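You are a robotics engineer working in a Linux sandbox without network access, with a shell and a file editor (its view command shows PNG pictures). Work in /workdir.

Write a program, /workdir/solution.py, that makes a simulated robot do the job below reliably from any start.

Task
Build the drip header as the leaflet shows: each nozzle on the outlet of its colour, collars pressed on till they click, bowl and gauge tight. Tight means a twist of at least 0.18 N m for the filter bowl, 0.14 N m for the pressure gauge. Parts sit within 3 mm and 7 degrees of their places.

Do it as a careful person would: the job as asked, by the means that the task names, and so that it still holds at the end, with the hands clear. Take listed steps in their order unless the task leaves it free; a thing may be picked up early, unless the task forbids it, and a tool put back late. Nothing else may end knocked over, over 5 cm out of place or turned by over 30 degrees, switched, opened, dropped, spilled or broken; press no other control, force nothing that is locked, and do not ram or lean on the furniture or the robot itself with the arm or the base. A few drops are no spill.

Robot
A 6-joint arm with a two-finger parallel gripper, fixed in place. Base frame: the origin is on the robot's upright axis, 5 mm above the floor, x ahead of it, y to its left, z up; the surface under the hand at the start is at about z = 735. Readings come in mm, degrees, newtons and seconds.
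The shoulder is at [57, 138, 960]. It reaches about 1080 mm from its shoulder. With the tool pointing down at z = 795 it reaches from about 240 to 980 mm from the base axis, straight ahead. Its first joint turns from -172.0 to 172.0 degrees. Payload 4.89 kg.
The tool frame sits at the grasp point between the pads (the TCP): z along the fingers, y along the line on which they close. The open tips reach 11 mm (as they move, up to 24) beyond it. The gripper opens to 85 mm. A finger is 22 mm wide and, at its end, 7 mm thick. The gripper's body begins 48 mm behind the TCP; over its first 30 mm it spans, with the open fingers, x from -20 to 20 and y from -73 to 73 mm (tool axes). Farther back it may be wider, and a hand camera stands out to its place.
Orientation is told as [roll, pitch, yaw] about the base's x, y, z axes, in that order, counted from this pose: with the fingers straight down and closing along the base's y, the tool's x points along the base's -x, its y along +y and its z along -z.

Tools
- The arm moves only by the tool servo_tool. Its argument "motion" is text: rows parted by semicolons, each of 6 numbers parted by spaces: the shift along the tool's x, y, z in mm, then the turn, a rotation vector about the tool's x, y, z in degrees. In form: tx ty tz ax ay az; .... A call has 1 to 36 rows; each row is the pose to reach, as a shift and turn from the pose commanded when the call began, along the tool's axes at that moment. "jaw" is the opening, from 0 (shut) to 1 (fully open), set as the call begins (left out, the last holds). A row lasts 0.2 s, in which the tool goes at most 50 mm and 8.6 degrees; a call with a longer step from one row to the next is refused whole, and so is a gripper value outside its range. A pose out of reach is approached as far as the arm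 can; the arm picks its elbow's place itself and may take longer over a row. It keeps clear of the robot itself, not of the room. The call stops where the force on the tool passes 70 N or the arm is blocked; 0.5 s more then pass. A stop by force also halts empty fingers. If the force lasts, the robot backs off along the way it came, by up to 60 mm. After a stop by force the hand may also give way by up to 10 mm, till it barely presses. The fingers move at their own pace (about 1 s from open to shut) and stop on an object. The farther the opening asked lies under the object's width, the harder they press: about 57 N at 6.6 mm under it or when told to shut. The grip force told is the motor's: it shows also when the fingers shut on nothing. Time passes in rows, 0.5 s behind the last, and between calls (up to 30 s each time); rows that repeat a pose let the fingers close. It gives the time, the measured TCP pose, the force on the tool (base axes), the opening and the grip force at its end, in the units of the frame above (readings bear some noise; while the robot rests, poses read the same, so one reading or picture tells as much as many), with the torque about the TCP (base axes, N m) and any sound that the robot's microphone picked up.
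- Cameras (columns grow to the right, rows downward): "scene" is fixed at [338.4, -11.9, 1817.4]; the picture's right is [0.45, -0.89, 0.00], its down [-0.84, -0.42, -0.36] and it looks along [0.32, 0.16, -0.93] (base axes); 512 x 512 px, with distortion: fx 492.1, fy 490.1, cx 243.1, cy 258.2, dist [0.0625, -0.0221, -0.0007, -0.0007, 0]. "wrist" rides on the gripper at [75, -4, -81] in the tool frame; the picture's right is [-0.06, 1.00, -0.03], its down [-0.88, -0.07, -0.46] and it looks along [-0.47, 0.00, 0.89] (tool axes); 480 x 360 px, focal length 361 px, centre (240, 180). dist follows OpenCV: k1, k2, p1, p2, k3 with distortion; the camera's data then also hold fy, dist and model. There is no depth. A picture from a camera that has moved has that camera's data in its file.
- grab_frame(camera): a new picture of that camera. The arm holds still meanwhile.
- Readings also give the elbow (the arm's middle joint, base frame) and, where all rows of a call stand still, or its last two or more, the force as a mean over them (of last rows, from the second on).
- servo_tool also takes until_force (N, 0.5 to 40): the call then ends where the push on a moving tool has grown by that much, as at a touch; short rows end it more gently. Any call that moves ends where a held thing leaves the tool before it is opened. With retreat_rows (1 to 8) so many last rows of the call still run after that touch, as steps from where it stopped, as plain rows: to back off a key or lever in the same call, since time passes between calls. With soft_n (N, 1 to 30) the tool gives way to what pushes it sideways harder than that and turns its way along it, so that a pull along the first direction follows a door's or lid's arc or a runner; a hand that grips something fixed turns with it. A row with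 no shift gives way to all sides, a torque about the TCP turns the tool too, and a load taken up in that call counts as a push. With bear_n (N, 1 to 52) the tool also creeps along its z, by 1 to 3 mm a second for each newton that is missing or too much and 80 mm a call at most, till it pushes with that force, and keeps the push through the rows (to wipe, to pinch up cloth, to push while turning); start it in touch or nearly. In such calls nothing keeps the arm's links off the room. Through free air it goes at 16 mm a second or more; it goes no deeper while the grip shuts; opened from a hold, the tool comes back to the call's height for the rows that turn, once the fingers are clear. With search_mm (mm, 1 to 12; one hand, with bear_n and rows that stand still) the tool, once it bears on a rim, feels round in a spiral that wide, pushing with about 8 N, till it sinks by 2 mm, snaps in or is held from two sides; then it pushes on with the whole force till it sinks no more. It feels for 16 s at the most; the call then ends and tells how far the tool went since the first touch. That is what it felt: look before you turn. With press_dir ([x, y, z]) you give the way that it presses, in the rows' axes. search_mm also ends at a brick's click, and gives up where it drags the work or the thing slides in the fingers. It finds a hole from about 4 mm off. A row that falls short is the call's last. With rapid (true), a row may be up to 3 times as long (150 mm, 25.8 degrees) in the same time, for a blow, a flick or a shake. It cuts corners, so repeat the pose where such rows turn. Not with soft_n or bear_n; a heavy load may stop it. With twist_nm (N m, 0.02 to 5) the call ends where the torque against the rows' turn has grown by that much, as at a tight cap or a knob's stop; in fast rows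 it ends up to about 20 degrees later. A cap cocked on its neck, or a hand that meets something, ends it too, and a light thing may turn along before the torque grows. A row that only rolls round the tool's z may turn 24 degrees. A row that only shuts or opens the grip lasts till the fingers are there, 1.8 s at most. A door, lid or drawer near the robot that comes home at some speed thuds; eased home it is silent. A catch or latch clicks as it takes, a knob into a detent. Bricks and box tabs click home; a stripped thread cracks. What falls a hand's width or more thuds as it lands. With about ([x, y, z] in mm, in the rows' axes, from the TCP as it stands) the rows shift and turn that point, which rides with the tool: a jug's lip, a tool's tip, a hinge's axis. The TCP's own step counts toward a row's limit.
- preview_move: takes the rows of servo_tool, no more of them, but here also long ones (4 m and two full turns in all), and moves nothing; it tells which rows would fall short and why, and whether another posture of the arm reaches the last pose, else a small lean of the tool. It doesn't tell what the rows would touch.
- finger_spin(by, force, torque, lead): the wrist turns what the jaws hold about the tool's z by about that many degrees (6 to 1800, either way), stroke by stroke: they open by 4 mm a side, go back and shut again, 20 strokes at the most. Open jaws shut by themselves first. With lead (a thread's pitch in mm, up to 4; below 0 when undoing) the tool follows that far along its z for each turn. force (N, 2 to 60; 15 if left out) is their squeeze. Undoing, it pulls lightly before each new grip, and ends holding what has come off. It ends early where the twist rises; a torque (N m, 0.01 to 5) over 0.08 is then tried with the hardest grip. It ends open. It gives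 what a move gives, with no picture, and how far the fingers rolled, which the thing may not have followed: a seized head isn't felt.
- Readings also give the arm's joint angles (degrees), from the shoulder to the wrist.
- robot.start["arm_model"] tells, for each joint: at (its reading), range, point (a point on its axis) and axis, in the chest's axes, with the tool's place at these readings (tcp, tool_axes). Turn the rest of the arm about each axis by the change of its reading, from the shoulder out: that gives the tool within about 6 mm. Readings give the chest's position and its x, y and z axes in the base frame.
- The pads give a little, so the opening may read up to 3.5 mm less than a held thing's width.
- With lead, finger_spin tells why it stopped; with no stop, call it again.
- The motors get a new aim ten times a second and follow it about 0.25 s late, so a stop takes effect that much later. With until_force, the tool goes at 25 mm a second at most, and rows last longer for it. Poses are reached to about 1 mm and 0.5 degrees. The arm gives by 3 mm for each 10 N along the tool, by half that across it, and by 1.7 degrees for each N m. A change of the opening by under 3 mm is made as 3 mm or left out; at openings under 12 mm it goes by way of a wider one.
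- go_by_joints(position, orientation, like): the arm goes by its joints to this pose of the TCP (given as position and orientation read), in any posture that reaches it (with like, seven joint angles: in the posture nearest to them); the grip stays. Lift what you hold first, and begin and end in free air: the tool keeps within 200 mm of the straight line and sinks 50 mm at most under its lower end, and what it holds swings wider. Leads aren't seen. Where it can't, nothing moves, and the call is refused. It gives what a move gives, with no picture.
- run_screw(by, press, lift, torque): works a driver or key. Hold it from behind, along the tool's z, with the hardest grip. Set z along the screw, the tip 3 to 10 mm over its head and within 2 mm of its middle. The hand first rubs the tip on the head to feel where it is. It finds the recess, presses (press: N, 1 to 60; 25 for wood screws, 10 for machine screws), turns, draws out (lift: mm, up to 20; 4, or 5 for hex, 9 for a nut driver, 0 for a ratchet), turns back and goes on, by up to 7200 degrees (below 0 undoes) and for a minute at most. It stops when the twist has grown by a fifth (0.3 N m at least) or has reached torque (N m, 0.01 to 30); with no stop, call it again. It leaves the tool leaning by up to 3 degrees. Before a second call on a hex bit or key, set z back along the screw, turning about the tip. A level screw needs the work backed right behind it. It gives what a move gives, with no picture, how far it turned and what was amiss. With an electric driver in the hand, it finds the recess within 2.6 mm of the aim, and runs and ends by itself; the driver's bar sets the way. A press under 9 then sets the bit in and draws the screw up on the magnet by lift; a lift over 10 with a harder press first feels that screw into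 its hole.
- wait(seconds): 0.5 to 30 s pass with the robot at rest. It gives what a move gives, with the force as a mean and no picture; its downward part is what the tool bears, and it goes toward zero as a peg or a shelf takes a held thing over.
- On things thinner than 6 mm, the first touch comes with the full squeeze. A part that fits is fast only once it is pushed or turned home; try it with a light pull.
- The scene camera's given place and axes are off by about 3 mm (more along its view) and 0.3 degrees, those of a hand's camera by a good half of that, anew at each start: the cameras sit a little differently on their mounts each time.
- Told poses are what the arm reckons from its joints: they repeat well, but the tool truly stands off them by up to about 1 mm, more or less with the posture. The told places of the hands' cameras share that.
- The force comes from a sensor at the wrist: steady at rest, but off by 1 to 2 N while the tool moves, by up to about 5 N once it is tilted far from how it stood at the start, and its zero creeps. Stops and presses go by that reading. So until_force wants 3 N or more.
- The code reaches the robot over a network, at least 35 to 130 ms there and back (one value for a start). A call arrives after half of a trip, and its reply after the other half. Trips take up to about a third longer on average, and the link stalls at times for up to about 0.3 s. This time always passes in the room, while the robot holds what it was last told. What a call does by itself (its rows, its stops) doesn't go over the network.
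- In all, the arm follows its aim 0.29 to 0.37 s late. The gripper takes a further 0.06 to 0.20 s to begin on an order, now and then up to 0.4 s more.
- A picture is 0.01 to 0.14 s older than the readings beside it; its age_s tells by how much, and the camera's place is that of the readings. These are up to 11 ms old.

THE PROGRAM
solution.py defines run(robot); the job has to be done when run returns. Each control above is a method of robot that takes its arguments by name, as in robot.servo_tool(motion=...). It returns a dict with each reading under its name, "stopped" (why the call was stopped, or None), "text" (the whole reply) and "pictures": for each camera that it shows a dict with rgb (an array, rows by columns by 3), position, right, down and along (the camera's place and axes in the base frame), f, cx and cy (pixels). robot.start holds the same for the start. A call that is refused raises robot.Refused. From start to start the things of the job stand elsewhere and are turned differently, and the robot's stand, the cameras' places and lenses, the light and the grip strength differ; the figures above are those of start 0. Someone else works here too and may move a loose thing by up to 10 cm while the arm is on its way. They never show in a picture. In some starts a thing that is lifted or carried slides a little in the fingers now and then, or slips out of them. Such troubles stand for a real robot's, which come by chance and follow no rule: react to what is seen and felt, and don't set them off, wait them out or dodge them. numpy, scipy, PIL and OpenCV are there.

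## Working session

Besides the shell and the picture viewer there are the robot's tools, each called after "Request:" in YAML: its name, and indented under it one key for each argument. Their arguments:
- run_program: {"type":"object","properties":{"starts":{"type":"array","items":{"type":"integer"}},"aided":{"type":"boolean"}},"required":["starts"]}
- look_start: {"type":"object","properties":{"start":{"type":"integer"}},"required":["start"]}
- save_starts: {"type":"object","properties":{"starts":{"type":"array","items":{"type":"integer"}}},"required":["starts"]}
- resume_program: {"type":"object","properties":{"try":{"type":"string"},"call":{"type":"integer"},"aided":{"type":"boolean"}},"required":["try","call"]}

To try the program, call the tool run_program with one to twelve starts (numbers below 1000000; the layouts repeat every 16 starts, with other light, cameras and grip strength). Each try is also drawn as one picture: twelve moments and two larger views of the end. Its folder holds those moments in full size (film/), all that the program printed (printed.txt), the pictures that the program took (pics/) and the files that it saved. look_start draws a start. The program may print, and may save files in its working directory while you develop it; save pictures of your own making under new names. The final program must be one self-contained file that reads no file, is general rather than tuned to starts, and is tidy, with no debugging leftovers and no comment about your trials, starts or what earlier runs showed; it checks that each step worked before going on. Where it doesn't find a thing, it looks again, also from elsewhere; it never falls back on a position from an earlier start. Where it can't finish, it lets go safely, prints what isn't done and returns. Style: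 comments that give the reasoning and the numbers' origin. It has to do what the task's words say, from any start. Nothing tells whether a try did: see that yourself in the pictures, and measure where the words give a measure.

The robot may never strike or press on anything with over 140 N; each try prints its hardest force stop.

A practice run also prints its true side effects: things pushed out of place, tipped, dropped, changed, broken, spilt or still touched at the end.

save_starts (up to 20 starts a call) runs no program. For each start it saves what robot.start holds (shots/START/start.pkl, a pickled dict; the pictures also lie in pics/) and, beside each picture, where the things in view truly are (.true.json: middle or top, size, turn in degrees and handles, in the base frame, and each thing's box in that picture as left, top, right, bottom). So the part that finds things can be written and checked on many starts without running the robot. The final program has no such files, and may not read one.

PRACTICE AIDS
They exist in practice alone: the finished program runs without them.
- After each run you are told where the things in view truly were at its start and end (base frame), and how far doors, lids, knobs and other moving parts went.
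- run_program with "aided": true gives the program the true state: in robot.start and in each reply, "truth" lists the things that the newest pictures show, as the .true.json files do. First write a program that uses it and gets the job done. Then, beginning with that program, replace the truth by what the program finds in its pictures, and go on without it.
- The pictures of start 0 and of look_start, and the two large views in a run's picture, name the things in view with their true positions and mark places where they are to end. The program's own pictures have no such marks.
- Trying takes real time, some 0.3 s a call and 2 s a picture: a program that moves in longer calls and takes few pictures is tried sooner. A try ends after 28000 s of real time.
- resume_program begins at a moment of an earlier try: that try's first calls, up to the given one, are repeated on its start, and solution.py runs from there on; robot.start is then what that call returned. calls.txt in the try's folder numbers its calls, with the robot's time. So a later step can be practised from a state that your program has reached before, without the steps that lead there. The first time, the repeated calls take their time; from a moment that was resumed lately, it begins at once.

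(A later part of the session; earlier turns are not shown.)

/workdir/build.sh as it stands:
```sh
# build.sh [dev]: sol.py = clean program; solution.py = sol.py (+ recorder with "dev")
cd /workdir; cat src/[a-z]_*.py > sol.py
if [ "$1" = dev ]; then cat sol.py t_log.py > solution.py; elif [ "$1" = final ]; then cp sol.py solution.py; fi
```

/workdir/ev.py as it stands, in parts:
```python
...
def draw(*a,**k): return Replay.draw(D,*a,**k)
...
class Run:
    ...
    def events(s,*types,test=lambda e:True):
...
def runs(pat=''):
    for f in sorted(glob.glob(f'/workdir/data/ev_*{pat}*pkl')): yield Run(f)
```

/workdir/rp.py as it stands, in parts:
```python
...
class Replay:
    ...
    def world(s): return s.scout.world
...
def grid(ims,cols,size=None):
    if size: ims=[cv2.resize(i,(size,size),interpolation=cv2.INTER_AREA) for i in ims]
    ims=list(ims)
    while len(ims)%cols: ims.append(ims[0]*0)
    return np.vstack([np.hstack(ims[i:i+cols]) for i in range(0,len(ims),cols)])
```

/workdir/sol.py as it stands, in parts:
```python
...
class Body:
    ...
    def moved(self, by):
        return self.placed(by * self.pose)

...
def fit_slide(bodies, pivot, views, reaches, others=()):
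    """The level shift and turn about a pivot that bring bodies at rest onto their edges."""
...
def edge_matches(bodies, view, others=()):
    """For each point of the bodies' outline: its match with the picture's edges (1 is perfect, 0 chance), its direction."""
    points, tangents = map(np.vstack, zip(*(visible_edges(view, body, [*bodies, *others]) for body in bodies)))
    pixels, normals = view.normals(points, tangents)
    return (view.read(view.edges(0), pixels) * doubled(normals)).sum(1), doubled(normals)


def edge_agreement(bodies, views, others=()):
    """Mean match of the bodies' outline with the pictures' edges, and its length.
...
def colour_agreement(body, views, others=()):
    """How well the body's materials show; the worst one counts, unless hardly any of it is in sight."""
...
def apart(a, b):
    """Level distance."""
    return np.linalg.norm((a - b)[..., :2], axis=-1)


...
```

```bash
cd /workdir && cat src/j_job.py; cat t_drop.py; cat rp.py ds.py
```

```text
# --------------------------------------------------------------------------
# Building the header
# --------------------------------------------------------------------------

# Heights of a part's underside above the board, found by touch: where it meets what it goes over or into
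# (mouth), where it is far enough on to be let go (rest), and where it is home (seat). `tight` is the task's twist.
Step = namedtuple("Step", "name kind x mouth rest seat tight", defaults=[None])

STEPS = [  # in the leaflet's order
    Step("filter cartridge", "cartridge", FILTER_X, SPIGOT_TOP, 60.5, 60.2),
    Step("filter bowl", "bowl", FILTER_X, 121.0, FILTER_TOP, 48.2, 0.18),
    Step("pressure gauge", "gauge", GAUGE_X, STUD_TOP, 57.8, 52.3, 0.14),
    *(Step(f"strainer in the {c} outlet", "strainer", x, OUTLET_TOP, 44.4, 44.4) for c, x in OUTLET_X.items()),
    *(Step(f"{c} nozzle", f"{c} nozzle", x, 74.4, 66.2, 66.2) for c, x in OUTLET_X.items()),
    *(Step(f"collar on the {c} outlet", "collar", x, 114.2, 65.1, 58.3) for c, x in OUTLET_X.items()),
]
HOVER = 14.0       # over the mouth, for the picture that lines the part up
SLACK = 1.8        # by which a height may miss and still count as reached; touch and pictures are good to 1 mm
OVERTIGHTEN = 1.4  # margin on the task's twist, for the thread's own friction and the sensor's noise
ATTEMPTS = 8       # for each step


class Fitter:
    def __init__(self, handler):
        self.handler, self.scout, self.arm, self.world = handler, handler.scout, handler.arm, handler.world
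        self.done = []           # steps, in the order of world.fitted
        self.earlier_clicks = 0  # those heard before the step in hand

    @property
    def to_do(self):
        return [step for step in STEPS if step not in self.done]

    def part_at(self, step, height):
        return Body(SHAPES[step.kind], Pose(self.world.on_header(step.x, height)), self.world.scale)

    def width(self, kind):
        return 2 * SHAPES[kind].walls[0][0] * self.world.scale

    def height(self, point):
        return (point[2] - self.world.board_z) / self.world.scale

    def hand_over(self, step, tips, gap, yaw):
        """Pose of the upright hand on a step's axis, with its fingertips at this height."""
        R = turn(EZ, yaw) @ self.world.header.R @ FINGERS_DOWN
        return Pose(self.world.on_header(step.x, tips) + tip_reach(gap) * EZ, R)

    def free_yaws(self, step, tips, gap, yaws):
        obstacles = self.scout.obstacles([body for body in self.world.assembly + self.world.unchecked
                                          if apart(body.centre, self.world.on_header(step.x, 0)) < 5])
        return [yaw for yaw in yaws if all(
            obstacles.clearance(self.hand_over(step, tips + up, gap, yaw), hand_boxes(gap, padded=True), 2) >= 2
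            for up in (0, 40, 90))]

    def stroke(self, step):
        """Yaw against the header at which to put a part on, and how far the hand can turn clockwise from there."""
        tips, gap = step.seat + TOP_GRIP[step.kind.split()[-1]], self.width(step.kind) + 8
        if not step.tight:  # jaws across the pipe, camera on the side where nothing has been fitted yet
            free = self.free_yaws(step, tips, gap, (180, 195, 165, 210, 150, 0, 15, -15))
            if free:
                return free[0], 0
        free = {yaw % 360 for yaw in self.free_yaws(step, tips, gap, range(0, 360, 5))}
        for length in range(160, 39, -10):
            for first in sorted(free, key=lambda yaw: abs(yaw - 180)):
                if all((first - turned) % 360 in free for turned in range(0, length + 1, 5)):
                    return first, length
        raise Trouble("there is no room for the hand at the header")

    def line_up(self, step):
        """Brings the held part plumb over its place, by a picture that shows both."""
        arm, yaw = self.arm, self.stroke(step)[0]

        def pose(height):
            R = self.hand_over(step, 0, arm.gap, yaw).R
            R = swing(R @ arm.held.pose.axis, EZ) @ R
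            return Pose(self.world.on_header(step.x, height) - R @ arm.held.pose.p, R)

        for _ in range(3):
            arm.travel(pose(step.mouth + HOVER), self.scout.obstacles())
            view = arm.view()
            slid = self.handler.has_slid(view)
            if angle(arm.held.pose.axis, -EZ) > 6 or abs(arm.held.centre[0]) > 3:
                raise Trouble(f"the {step.kind} sits askew in the fingers")
            if not slid:
                break
        if not self.scout.track_header(step.x, [view], (2.5, 1.5, 1, 0.8), [arm.load]):
            raise Trouble("the header is not where it was seen")
        arm.settle(pose(step.mouth + HOVER))

    def lower(self, step):
        """Lowers the held part till it rests, or as far as the fingertips may go with it."""
        arm, scale = self.arm, self.world.scale
        goal = step.rest
        if step.kind == "strainer":  # it goes deeper into the outlet than the fingers can follow
            goal = max(goal, OUTLET_TOP + 4 - (arm.held.pose.p[2] - tip_reach(arm.gap)) / scale)

        def left():
            return (self.height(arm.load.pose.p) - goal) * scale

        for _ in range(4):
            arm.sink(left() + 2)
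            self.handler.check_grip()
            # Caught on a rim: its chamfer takes a miss of a millimetre under a light push, the spiral a larger one.
            caught = max(SLACK, left() - 1.5)
            if left() > caught:
                arm.nudge()
            if left() > caught:
                arm.stay(5, bear_n=8, search_mm=3)
            if left() <= SLACK:
                return
            if left() > caught:
                break
            arm.ease_off()
        short = left()
        arm.ease_off()
        self.handler.lift((step.mouth + HOVER - self.height(arm.load.pose.p)) * scale * EZ)
        raise Trouble(f"the {step.kind} stopped {short:.0f} mm short of its place")

    def reach(self, step, pose):
        """Takes the open hand to a pose on the step's axis."""
        arm = self.arm
        if apart(arm.pose.p, pose.p) > 6:
            arm.jaw(self.width(step.kind) + 8)
            arm.travel(pose.shifted(APPROACH * EZ), self.scout.obstacles())
        if arm.feel(pose):
            raise Trouble(f"the fingers touched something on their way to the {step.kind}")
        arm.settle(pose)

    def screw(self, step):
        """Runs the part down its thread, stroke by stroke, and tightens it."""
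        arm, handler, width = self.arm, self.handler, self.width(step.kind)
        yaw, length = self.stroke(step)
        start = self.hand_over(step, step.seat + TOP_GRIP[step.kind], width, yaw)

        def take_anew():
            """Gives the torque that the sensor reads with the fingers free."""
            handler.let_go(width + 8)
            arm.line(start)
            arm.settle(start)
            zero = arm.reply["torque"][2]
            handler.shut_on(width)
            return zero

        if not handler.holding():
            self.reach(step, start)
            handler.shut_on(width)
        stroke = [(0, 0, 0, 0, 0, turned) for turned in range(5, length + 1, 5)]  # slowly: a stop comes 0.3 s late
        for _ in range(math.ceil(1800 / length)):  # the threads take about three turns
            if arm.rows(stroke, bear_n=8, twist_nm=0.08)["stopped"] and self.tighten(step.tight * OVERTIGHTEN, take_anew()):
                return
            take_anew()
        raise Trouble(f"the {step.kind} turns without getting tight")

    def tighten(self, wanted, zero):
        """Turns on till the part is firm and the twist, read at rest, is there; tells whether that came within 45 degrees.

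        Bearing down keeps the loose header from turning along. The twist grows slowly while the
        seal is squeezed. At the thread's end only the arm gives, by 1.7 degrees for each N m, so
        there a step of half a degree makes it jump, by some 0.3 N m at most.
        """
        arm = self.arm

        def twist_after(degrees):
            return arm.rows([(0, 0, 0, 0, 0, degrees)])["torque"][2] - zero

        arm.jaw(0)
        twist = arm.stay(4, bear_n=16)["torque"][2] - zero
        for _ in range(90):
            before, twist = twist, twist_after(0.5)
            firm = twist > before + 0.06 or twist > 2 * wanted
            if firm and twist >= wanted and twist_after(0) >= wanted:
                return True
        return False

    def press(self, step, top):
        """Presses a strainer or collar home with the fingertips, which unlike a grip can't slip."""
        arm, scale = self.arm, self.world.scale
        collar = step.kind == "collar"
        gap = self.width("red nozzle") + 5 if collar else 0  # astride the nozzle, or shut
        above = self.hand_over(step, top + 8, gap, self.stroke(step)[0])
        self.reach(step, above)
        arm.jaw(gap)

        def left():
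            return (self.height(arm.pose.p - tip_reach(gap) * EZ) - step.seat - SHAPES[step.kind].height) * scale

        def home():  # a collar clicks in its last millimetre, so only the sound tells
            return arm.clicks > self.earlier_clicks if collar else left() < SLACK

        if not arm.sink(left() + 5):
            raise Trouble(f"the fingertips felt no {step.kind}")
        for push in (20, 35, 45, 52) if collar else (8, 16, 30):  # a click may take up to 49 N
            arm.stay(6, bear_n=push)
            if home():
                break
        if collar and not home():  # the sensor's zero may have crept
            arm.nudge()
        short = left()
        self.handler.let_go(gap + 8 if collar else 0)
        if short > SLACK:
            raise Trouble(f"the {step.kind} stays {short:.0f} mm short of its seat")

    def find_on_header(self, step):
        """The step's part, if pictures show it on its axis at any height."""
        shape = SHAPES[step.kind]
        views = self.scout.view_header(step.x, step.seat + shape.middle)
        others = self.world.assembly
        guess = max((self.part_at(step, height) for height in np.arange(step.seat, step.mouth + 1, 1.0)),
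                    key=lambda part: edge_agreement([part], views, others)[0] * colour_agreement(part, views, others))
        part = fit_body(guess, views, (1.5, 1, 0.8), shift=1.0, lean=2.0, others=others)
        # A part that is there matches by 0.5 or more; what it would cover mimics it by a quarter at most.
        if edge_agreement([part], views, others)[0] > 0.36 and colour_agreement(part, views, others) > 0.4:
            return part
        return None

    def put_on(self, step, part):
        """Gets the part to rest in its place, unless it already does; gives it as it sits there."""
        handler, world = self.handler, self.world
        if part and (self.height(part.pose.p) < step.rest + SLACK or not handler.planner([part]).top_grasp(part)):
            return part
        world.loose += [part] if part else []
        handler.fetch(step.kind, part)
        self.line_up(step)
        self.lower(step)
        part, self.arm.held = self.arm.load, None  # from here on it belongs to the header and must not be lifted
        return part

    def fasten(self, step, part):
        if step.tight:
            self.screw(step)
        if self.handler.holding():
            self.handler.let_go(self.width(step.kind) + 8)
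        if step.kind in ("strainer", "collar"):
            self.press(step, self.height(part.at(part.shape.height)))
        self.handler.free_hand()

    def check(self, step):
        part, place = self.find_on_header(step), self.part_at(step, step.seat)
        if part is None:
            raise Trouble(f"the {step.kind} is not to be seen in its place")
        miss = np.linalg.norm(part.centre - place.centre)
        if miss > 2.5 or part.tilt > 6:  # a little under the task's 3 mm and 7 degrees
            raise Trouble(f"the {step.kind} sits {miss:.1f} mm and {part.tilt:.0f} degrees off its place")
        self.done.append(step)
        self.world.fitted.append(place)
        self.world.unchecked = []

    def take_stock(self):
        """Checks anew the parts that nothing holds down yet, since a falling part may have knocked one off."""
        for step in {step.x: step for step in STEPS if step in self.done}.values():
            if not step.tight and step.kind != "collar":
                self.world.unchecked = [self.world.fitted.pop(self.done.index(step))]
                self.done.remove(step)
                self.check(step)

    def fit(self, step, again):
        world = self.world
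        self.handler.free_hand()
        part, world.unchecked = self.find_on_header(step) if again else None, []
        if part is None:
            self.earlier_clicks = self.arm.clicks
            if again:
                self.take_stock()
        world.unchecked = [self.put_on(step, part)]
        self.fasten(step, world.unchecked[0])
        self.check(step)

    def build(self):
        attempts = Counter()
        while self.to_do:
            step = self.to_do[0]
            attempts[step] += 1
            if attempts[step] > ATTEMPTS:
                raise Trouble(f"gave up after {ATTEMPTS} attempts")
            try:
                self.fit(step, again=attempts[step] > 1)
            except Trouble as trouble:
                print(f"{step.name}: {trouble}")


def run(robot):
    scout, to_do = Scout(Arm(robot)), STEPS
    try:
        scout.survey()
        fitter = Fitter(Handler(scout))
        try:
            fitter.build()
        finally:
            to_do = fitter.to_do
            fitter.handler.free_hand()
            scout.look(scout.world.on_header(0, 50), 420, bearing(scout.world.header.R[:, 1]), 35)
    except Trouble as trouble:
        print(f"Stopped: {trouble}")
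    print("Not done: " + ", ".join(step.name for step in to_do) if to_do else "The header is built.")

# ---------------- development only: injected faults ----------------
import random as _rnd
_go = Arm.go
def _go_drop(self, poses):
    if self.held is None or not poses or len(poses) < 6 or _rnd.random() > 0.22:
        return _go(self, poses)
    k = _rnd.randrange(2, min(len(poses) - 2, 20)); gap = self.gap
    self.follow(poses[:k])
    self.follow(poses[k:k + 2], jaw=min(1, (gap + 22) / 85))
    self.jaw(gap - 3.5)
    print('DROP', self.held.kind, self.load.centre.round())
    raise Trouble("x")
Arm.go = _go_drop
_lu = Fitter.line_up; _once = []
def _line_up(self, step):
    r = _rnd.random(); w = self.world
    if r < 0.05 and not _once:
        _once.append(1); print('HDR'); w.move_header(Pose(w.header([_rnd.uniform(25, 50), _rnd.uniform(-50, 30), 0]), turn(EZ, _rnd.uniform(-8, 8)) @ w.header.R))
    elif r > 0.88:
        d = _rnd.uniform(1.5, 5); print('SLIDE %.1f' % d); self.arm.held = self.arm.held.moved(Pose(-d * EZ))
    return _lu(self, step)
Fitter.line_up = _line_up
"""Replay of a recorded try. R=Replay('runs/014_start10'); R.run(upto) runs that try's own solution.py on the recorded replies
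and stops before call upto+1; R.m = its module, R.scout/R.arm/R.world/R.fitter its objects; R.view(n) = View of call n; R.truth(n)."""
import pickle,cv2,numpy as np,importlib.util,glob,sys,gc,os
np.set_printoptions(precision=2,suppress=True,linewidth=170)
class Stop(BaseException): pass
class Replay:
    class Refused(Exception): pass
    def __init__(s,d,code=None):
        s.d=d=glob.glob(f'/workdir/runs/{d}*')[0] if not os.path.isdir(d) else d
        s.rec=pickle.load(open(d+'/rec.pkl','rb'))
        src=open(code or d+'/solution.py').read().split('# ---------------- development recorder')[0]
        import types; s.m=types.ModuleType('solm'); sys.modules['solm']=s.m; exec(compile(src,'solm','exec'),s.m.__dict__)
        s.start=s.reply(0); s.n=0; s.views={}
        for c in ('Arm','Scout','Handler','Fitter'):
            def wrap(c):
                K=getattr(s.m,c); o=K.__init__
                def init(self,*a,**k): setattr(s,c.lower(),self); o(self,*a,**k)
                K.__init__=init
            wrap(c)
        ov=s.m.Arm.view
        def view(self):
            v=ov(self); v.n=s.n; s.views[s.n]=v
            for k in [k for k in s.views if k<s.n-60]: del s.views[k]
            return v
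        s.m.Arm.view=view
        L=open(d+'/log.txt').read().split('\n'); drops={int(a.split()[0]) for a,b in zip(L,L[1:]) if b.startswith('## DROP')}
        og=s.m.Arm.go
        def go(self,poses):
            for k in (3,4):
                if self.held and s.n+k in drops and all(s.rec[s.n+j][0]=='servo_tool' and len(s.rec[s.n+j][1])==1 for j in range(1,k-1)):
                    for _ in range(k): self.stay(1)
                    raise s.m.Trouble('x')
            return og(self,poses)
        s.m.Arm.go=go
        inj={int(a.split()[0]):b.split()[1:] for a,b in zip(L,L[1:]) if b.startswith(('## SLIDE','## HDR'))}; olu=s.m.Fitter.line_up
        def lu(self,step):
            k=inj.get(s.n,[''])
            if k[0]=='SLIDE': self.arm.held=self.arm.held.moved(s.m.Pose(-float(k[1])*s.m.EZ))
            if k[0]=='HDR': w=self.world; w.move_header(s.m.Pose(w.header([40,-15,0]),w.header.R))
            return olu(self,step)
        s.m.Fitter.line_up=lu
    def hook(s,cls,name,after):
        K=getattr(s.m,cls) if cls else s.m; o=getattr(K,name)
        def f(*a,**k):
            r=o(*a,**k); after(r,*a,**k); return r
        setattr(K,name,f)
    @property
    def world(s): return s.scout.world
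    def reply(s,n):
        if not hasattr(s,"files"): s.files=dict(zip([i for i,r in enumerate(s.rec) if "wrist" in r[2]["pictures"]],sorted(glob.glob(s.d+"/pics/*_wrist.png"),key=lambda f:int(os.path.basename(f).split("_")[0]))))
        d=dict(s.rec[n][2]); d['pictures']={k:dict(p,rgb=cv2.imread(s.files[n].replace("wrist",k))[:,:,::-1].copy()) for k,p in d['pictures'].items()}
        return d
    def truth(s,n,word=''): return [t for t in s.rec[n][2].get('truth',[]) if word in t['name']]
    def call(s,name):
        if s.n>=s.upto or s.n+1>=len(s.rec): raise Stop
        s.n+=1
        if s.rec[s.n][0]!=name: print('DIVERGED at',s.n); raise Stop
        return s.reply(s.n)
    def servo_tool(s,**k): return s.call('servo_tool')
    def grab_frame(s,**k): return s.call('grab_frame')
    def run(s,upto=1e9,quiet=True):
        s.upto=upto
        def stop(*a): raise Stop
        if quiet: s.m.print=lambda *a,**k:None
        try: s.m.run(s)
        except Stop: pass
        return s
    def draw(s,view,bodies,k=2,others=(),box=None,col=(255,0,255)):
        im=cv2.resize(np.clip(view.rgb[:,:,::-1],0,255).astype(np.uint8),None,fx=k,fy=k,interpolation=cv2.INTER_CUBIC)
        im[cv2.resize(view.free,None,fx=k,fy=k,interpolation=0)==0]//=np.array([1,2,1],np.uint8)
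        for b in bodies:
            P,_=s.m.visible_edges(view,b,[*bodies,*others])
            for u in (view.project(P)+.5)*k-.5: cv2.circle(im,tuple(int(round(x)) for x in u),1,col,-1)
        if box is not None:
            c,w=box; u=((view.project(c)+.5)*k).astype(int); w=int(w*k)
            im=np.pad(im,((2*w,2*w),(2*w,2*w),(0,0))); u=np.clip(u,-w,np.array(im.shape[1::-1])-3*w)+2*w; im=im[u[1]-w:u[1]+w,u[0]-w:u[0]+w]
        return im[::-1,::-1].copy()
def grid(ims,cols,size=None):
    if size: ims=[cv2.resize(i,(size,size),interpolation=cv2.INTER_AREA) for i in ims]
    ims=list(ims)
    while len(ims)%cols: ims.append(ims[0]*0)
    return np.vstack([np.hstack(ims[i:i+cols]) for i in range(0,len(ims),cols)])
"""ds.py RUN...: dumps the perception events of recorded tries to data/ev_RUN.pkl (read with ev.py)."""
from rp import *
import sys
def P(p): return (p.p,p.R)
def B(bs): return [(b.kind,P(b.pose)) for b in bs if b]
for d in sys.argv[1:]:
    d=os.path.basename(d)
    if os.path.exists(f'data/ev_{d}.pkl') or not os.path.exists(f'runs/{d}/rec.pkl'): continue
    R=Replay('runs/'+d); m=R.m; out=[]; gaps={}; cnt=[0]
    R.hook('Arm','view',lambda v,a: gaps.__setitem__(v.n,a.gap))
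    def note(kind,views,w,**k): out.append(dict(type=kind,views=[v.n for v in views],header=P(w.header),fitted=B(w.fitted),loose=B(w.loose),**k))
    def fp(r,views,w,area,known=()):
        f=sys._getframe(2)
        note(f.f_code.co_name,views,w,point=f.f_locals.get('point'),radius=f.f_locals.get('radius'),known=B(known),found=B(r))
        cnt[0]+=f.f_code.co_name=='search_table'
        if cnt[0]>4: raise Stop
    R.hook(None,'find_parts',fp)
    R.hook('Fitter','find_on_header',lambda r,s,step: note('on_header',[R.views[k] for k in sorted(R.views)[-2:]],s.world,step=step.name,found=B([r])))
    R.hook('Scout','track_header',lambda r,s,x,views,reaches,others=(): note('track',views,s.world,x=x,others=B(others),ok=r))
    def fs(r,bodies,pivot,views,*a):
        if len(bodies)==1: note('last_look',views,R.world,found=B(bodies))
    R.hook(None,'fit_slide',fs)
    R.run(); w=R.world
    if not w: continue
    pics={n:(R.files[n],R.rec[n][2]['pictures']['wrist'],g,R.truth(n)) for n,g in gaps.items()}
    pickle.dump(dict(events=out,pics=pics,mount=P(R.arm.mount),corr=P(R.arm.correction),grey=R.arm.grey,frame=P(w.frame),scale=w.scale,board=w.board,leaflet=P(w.leaflet),start=R.rec[0][2]),open(f'data/ev_{d}.pkl','wb'))
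```

```bash
cd /workdir && sh build.sh final && cat ev.py && sed -i 's/grey=R.arm.grey,/palette=tuple(R.arm.palette),/' ds.py && ls runs | tail -20 && (timeout 560 python ds.py runs/024_start20 2>&1 | tail -5); ls -la data/ev_024* 
```

```text
"""Reads data/ev_*.pkl with the current code: for r in runs(pat): for e in r.events(types): e.views, e.world, e.found, e.truth"""
import pickle,glob,cv2,numpy as np,os
import sol as m
from rp import Replay,grid
class D: pass
D.m=m
def draw(*a,**k): return Replay.draw(D,*a,**k)
def kind_of(name):
    for k in m.SHAPES:
        if k.split()[0] in name.split() and k.split()[-1] in name: return k
class Run:
    def __init__(s,f):
        s.d=d=pickle.load(open(f,'rb')); s.name=f.split('ev_')[1][:-4].replace('start',''); s.mount=m.Pose(*d['mount']); s.scale=d['scale']; s.alter=None; s.pal=None
        n0=d['events'][0]['views'][0]; s.calns=[n for n in sorted(d['pics']) if n<n0][-7:]; s.overns=[n for n in sorted(d['pics']) if n<n0][:-7]; s.learn()
    def learn(s): s.pal=None; s.pal=m.measure_palette([s.view(n) for n in s.calns],m.Pose(*s.d['frame']))
    def view(s,n):
        f,p,g,_=s.d['pics'][n]; rgb=cv2.imread(f)[:,:,::-1].copy()
        v=m.View(dict(p,rgb=s.alter(rgb) if s.alter else rgb),s.mount,g,m.Pose(*s.d['corr']),s.pal); v.n=n; return v
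    def bodies(s,l): return [m.Body(m.SHAPES[k],m.Pose(*p),s.scale) for k,p in l]
    def events(s,*types,test=lambda e:True):
        for e in s.d['events']:
            if e['type'] in types and test(e):
                o=D(); o.__dict__.update(e); o.n=e['views'][-1]; o.views=[s.view(n) for n in e['views']]
                w=o.world=m.World(m.Pose(*s.d['frame']),s.scale); w.board=s.d['board']; w.leaflet=m.Pose(*s.d['leaflet']); w.move_header(m.Pose(*e['header']))
                w.fitted,w.loose=s.bodies(e['fitted']),s.bodies(e['loose'])
                for k in ('found','known','others'): setattr(o,k,s.bodies(e.get(k,[])))
                t={}
                for n in e['views']:
                    for x in s.d['pics'][n][3]:
                        k=kind_of(x['name'])
                        if k and not any(a[0]==k and np.linalg.norm(np.array(a[1])-x['centre'])<4 for a in t): t[k,tuple(x['centre'])]=x
                o.truth=[(k,np.array(c),x['tilt']) for (k,c),x in t.items()]
                yield o
def runs(pat=''):
    for f in sorted(glob.glob(f'/workdir/data/ev_*{pat}*pkl')): yield Run(f)
018_start24
018_start26
018_start29
018_start31
023_start100
023_start104
023_start106
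023_start45
023_start47
023_start50
023_start60
023_start99
024_start103
024_start107
024_start113
024_start20
024_start69
024_start86
024_start89
024_start94
-rw-r--r-- 1 agent agent 1845313 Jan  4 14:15 data/ev_024_start20.pkl
```

```bash
cd /workdir && cat > q1.py <<'E'
from ev import *
np.set_printoptions(precision=1,suppress=True,linewidth=170)
for r in runs('024_start20'):
    ims=[]
    for e in r.events('last_look'):
        b=e.found[0]; v=e.views[0]
        others=[o for o in e.world.loose+e.world.assembly if np.linalg.norm(o.centre-b.centre)>0.01]
        mo=m.fit_slide([b],b.centre,[v],(2.5,1.5,.8),others); p=b.moved(mo)
        t=[x for x in e.truth if x[0]==b.kind]; t=min(t,key=lambda x:np.linalg.norm(x[1]-b.centre)) if t else None
        ea=m.edge_agreement([p],[v],others)
        print(e.n,b.kind,round(b.tilt),'shift %.1f'%m.apart(p.centre,b.centre),'edge0 %.2f'%m.edge_agreement([b],[v],others)[0],'edge %.2f n %d'%ea,'mean %.2f'%m.edge_matches([p],v,others)[0].mean(),'col %.2f'%m.colour_agreement(p,[v],others),t and (b.centre-t[1],t[2]))
        if ea[0]<0.3 and len(ims)<8: ims.append(draw(v,[p],4,others,(p.centre,50)))
    cv2.imwrite('v/a.png',grid(ims,4,400))
E
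python q1.py
```

```text
68 cartridge 89 shift 0.4 edge0 0.65 edge 0.67 n 142 mean 0.72 col 0.97 (array([ 0.1,  0.1, -0.2]), 90)
86 cartridge 0 shift 0.3 edge0 0.80 edge 0.81 n 142 mean 0.88 col 1.00 (array([ 0.5, -0.1, -1. ]), 0)
113 bowl 97 shift 0.1 edge0 0.48 edge 0.48 n 209 mean 0.51 col 0.98 (array([ 0.3, -0.4, -0.7]), 97)
132 bowl 0 shift 0.3 edge0 0.66 edge 0.64 n 245 mean 0.70 col 0.96 (array([ 0.1, -0.1, -0.3]), 0)
167 bowl 97 shift 0.2 edge0 0.54 edge 0.58 n 209 mean 0.61 col 0.92 (array([-0.3, -0.1, -0.2]), 97)
185 bowl 0 shift 0.2 edge0 0.65 edge 0.64 n 245 mean 0.70 col 0.96 (array([ 0.5, -0.4, -0.3]), 0)
306 gauge 52 shift 0.4 edge0 0.62 edge 0.64 n 127 mean 0.71 col 0.71 (array([0.9, 0.7, 0.2]), 52)
332 gauge 90 shift 1.1 edge0 0.68 edge 0.76 n 106 mean 0.84 col 0.00 (array([-0.5,  0.3, -0.7]), 90)
352 gauge 0 shift 0.9 edge0 0.55 edge 0.47 n 108 mean 0.51 col 1.00 (array([ 0.4, -0.4,  0.4]), 0)
424 gauge 179 shift 0.6 edge0 0.50 edge 0.51 n 131 mean 0.55 col 0.76 (array([ 0.6, -0.1, -0.8]), 180)
448 gauge 0 shift 1.0 edge0 0.48 edge 0.46 n 108 mean 0.51 col 1.00 (array([ 0.3, -0.2,  0.4]), 0)
477 gauge 179 shift 1.0 edge0 0.42 edge 0.52 n 131 mean 0.56 col 1.00 (array([ 0.8, -0. , -1.6]), 180)
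496 gauge 90 shift 0.5 edge0 0.53 edge 0.53 n 106 mean 0.59 col 0.00 (array([-0.1, -0.1, -0.2]), 90)
514 gauge 0 shift 1.0 edge0 0.49 edge 0.46 n 108 mean 0.51 col 1.00 (array([ 0.3, -0.4,  0.3]), 0)
643 strainer 0 shift 0.4 edge0 0.53 edge 0.48 n 99 mean 0.52 col 1.00 (array([ 0.4, -0.1, -0.2]), 0)
675 strainer 0 shift 0.1 edge0 0.52 edge 0.51 n 99 mean 0.55 col 1.00 (array([ 0.6,  0.4, -0.3]), 0)
709 strainer 0 shift 0.5 edge0 0.60 edge 0.57 n 99 mean 0.61 col 1.00 (array([ 0.6, -0.2, -0.1]), 0)
748 strainer 0 shift 0.0 edge0 0.63 edge 0.62 n 99 mean 0.67 col 1.00 (array([-0.2, -0.2, -0.4]), 0)
835 strainer 90 shift 0.2 edge0 0.21 edge 0.21 n 88 mean 0.24 col 1.00 (array([ 0.1, -0.2, -0.2]), 90)
861 strainer 88 shift 0.4 edge0 0.13 edge 0.21 n 88 mean 0.26 col 1.00 (array([-0.1, -0.5,  0. ]), 90)
887 strainer 89 shift 0.3 edge0 0.14 edge 0.14 n 88 mean 0.23 col 1.00 (array([ 0.5, -0.2, -0.6]), 90)
913 strainer 89 shift 1.2 edge0 0.08 edge 0.19 n 88 mean 0.25 col 1.00 (array([ 0.6, -0.5,  0.1]), 90)
939 strainer 89 shift 0.6 edge0 0.19 edge 0.18 n 88 mean 0.26 col 1.00 (array([ 0.7, -0.2, -0.3]), 90)
965 strainer 88 shift 0.6 edge0 0.16 edge 0.20 n 88 mean 0.26 col 1.00 (array([ 0.5, -0.4,  0.1]), 90)
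991 strainer 88 shift 1.5 edge0 0.12 edge 0.20 n 88 mean 0.25 col 1.00 (array([ 0.7, -0.6,  0.4]), 90)
1025 strainer 89 shift 0.3 edge0 0.23 edge 0.24 n 88 mean 0.26 col 1.00 (array([ 0.2, -0.3,  0.2]), 90)
1042 strainer 87 shift 0.3 edge0 0.55 edge 0.56 n 99 mean 0.62 col 1.00 (array([ 0.1, -0. , -0.4]), 90)
1061 strainer 0 shift 0.4 edge0 0.69 edge 0.69 n 99 mean 0.75 col 1.00 (array([-0.3,  0.6, -0.4]), 0)
1095 red nozzle 0 shift 0.3 edge0 0.64 edge 0.67 n 127 mean 0.73 col 0.87 (array([ 0.4, -0.4,  0.3]), 0)
1122 yellow nozzle 0 shift 0.2 edge0 0.61 edge 0.61 n 127 mean 0.65 col 0.99 (array([ 0.4,  0.2, -0.2]), 0)
1147 blue nozzle 0 shift 0.3 edge0 0.62 edge 0.63 n 127 mean 0.68 col 1.00 (array([ 0.6,  0.1, -0.6]), 0)
1236 blue nozzle 0 shift 0.1 edge0 0.58 edge 0.59 n 129 mean 0.64 col 0.99 (array([-0.3, -0.5, -0.3]), 0)
1276 blue nozzle 102 shift 0.2 edge0 0.59 edge 0.61 n 127 mean 0.66 col 1.00 (array([-0. ,  0.1, -0.7]), 100)
1293 blue nozzle 100 shift 0.7 edge0 0.72 edge 0.73 n 131 mean 0.80 col 0.95 (array([-0.1, -0.2, -0.6]), 100)
1338 blue nozzle 99 shift 0.2 edge0 0.51 edge 0.52 n 125 mean 0.57 col 1.00 (array([ 0.2, -0.2, -0.3]), 100)
1356 blue nozzle 0 shift 0.2 edge0 0.67 edge 0.68 n 127 mean 0.74 col 0.90 (array([-0.1, -0.1, -0.1]), 0)
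1380 green nozzle 0 shift 0.5 edge0 0.64 edge 0.68 n 131 mean 0.74 col 0.98 (array([ 0. , -0. , -0.1]), 0)
1422 green nozzle 101 shift 0.4 edge0 0.49 edge 0.50 n 124 mean 0.54 col 1.00 (array([ 0.3,  0.3, -0.9]), 100)
1440 green nozzle 0 shift 0.3 edge0 0.65 edge 0.66 n 127 mean 0.73 col 0.93 (array([ 0.8, -0.4, -0.4]), 0)
1468 collar 0 shift 0.1 edge0 0.55 edge 0.55 n 143 mean 0.59 col 0.89 (array([ 0.3, -0. , -0.1]), 0)
1513 collar 0 shift 0.3 edge0 0.57 edge 0.59 n 143 mean 0.63 col 1.00 (array([ 0.6, -0.1,  0. ]), 0)
1546 collar 0 shift 0.4 edge0 0.51 edge 0.52 n 143 mean 0.56 col 0.89 (array([0. , 0. , 0.9]), 0)
1565 collar 0 shift 0.2 edge0 0.54 edge 0.54 n 143 mean 0.58 col 0.53 (array([-0.2, -0.4,  0.4]), 0)
1602 collar 14 shift 0.2 edge0 0.70 edge 0.70 n 137 mean 0.75 col 0.75 (array([-0. , -0.5,  0.7]), 15)
1620 collar 0 shift 0.2 edge0 0.57 edge 0.56 n 143 mean 0.61 col 0.85 (array([-0.1,  0.5,  0.5]), 0)
1658 collar 179 shift 0.5 edge0 0.56 edge 0.57 n 144 mean 0.61 col 1.00 (array([-0. ,  0.3,  0. ]), 180)
1676 collar 92 shift 0.4 edge0 0.41 edge 0.44 n 143 mean 0.47 col 0.57 (array([ 0.7, -0.8,  0.4]), 90)
1695 collar 0 shift 0.3 edge0 0.56 edge 0.57 n 143 mean 0.62 col 0.67 (array([-0.5, -0.2,  0.4]), 0)
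1731 collar 177 shift 1.1 edge0 0.48 edge 0.52 n 144 mean 0.59 col 1.00 (array([ 0.5,  0.2, -0.4]), 180)
1750 collar 92 shift 0.5 edge0 0.48 edge 0.51 n 143 mean 0.55 col 0.72 (array([ 0.5,  0.6, -0.1]), 90)
1788 collar 0 shift 0.2 edge0 0.39 edge 0.39 n 143 mean 0.42 col 0.85 None
1828 collar 0 shift 0.2 edge0 0.41 edge 0.41 n 143 mean 0.44 col 0.85 None
1868 collar 0 shift 0.3 edge0 0.41 edge 0.43 n 143 mean 0.46 col 0.87 None
1908 collar 0 shift 0.1 edge0 0.39 edge 0.39 n 143 mean 0.43 col 0.85 (array([-0.4,  0. ,  0.6]), 180)
```

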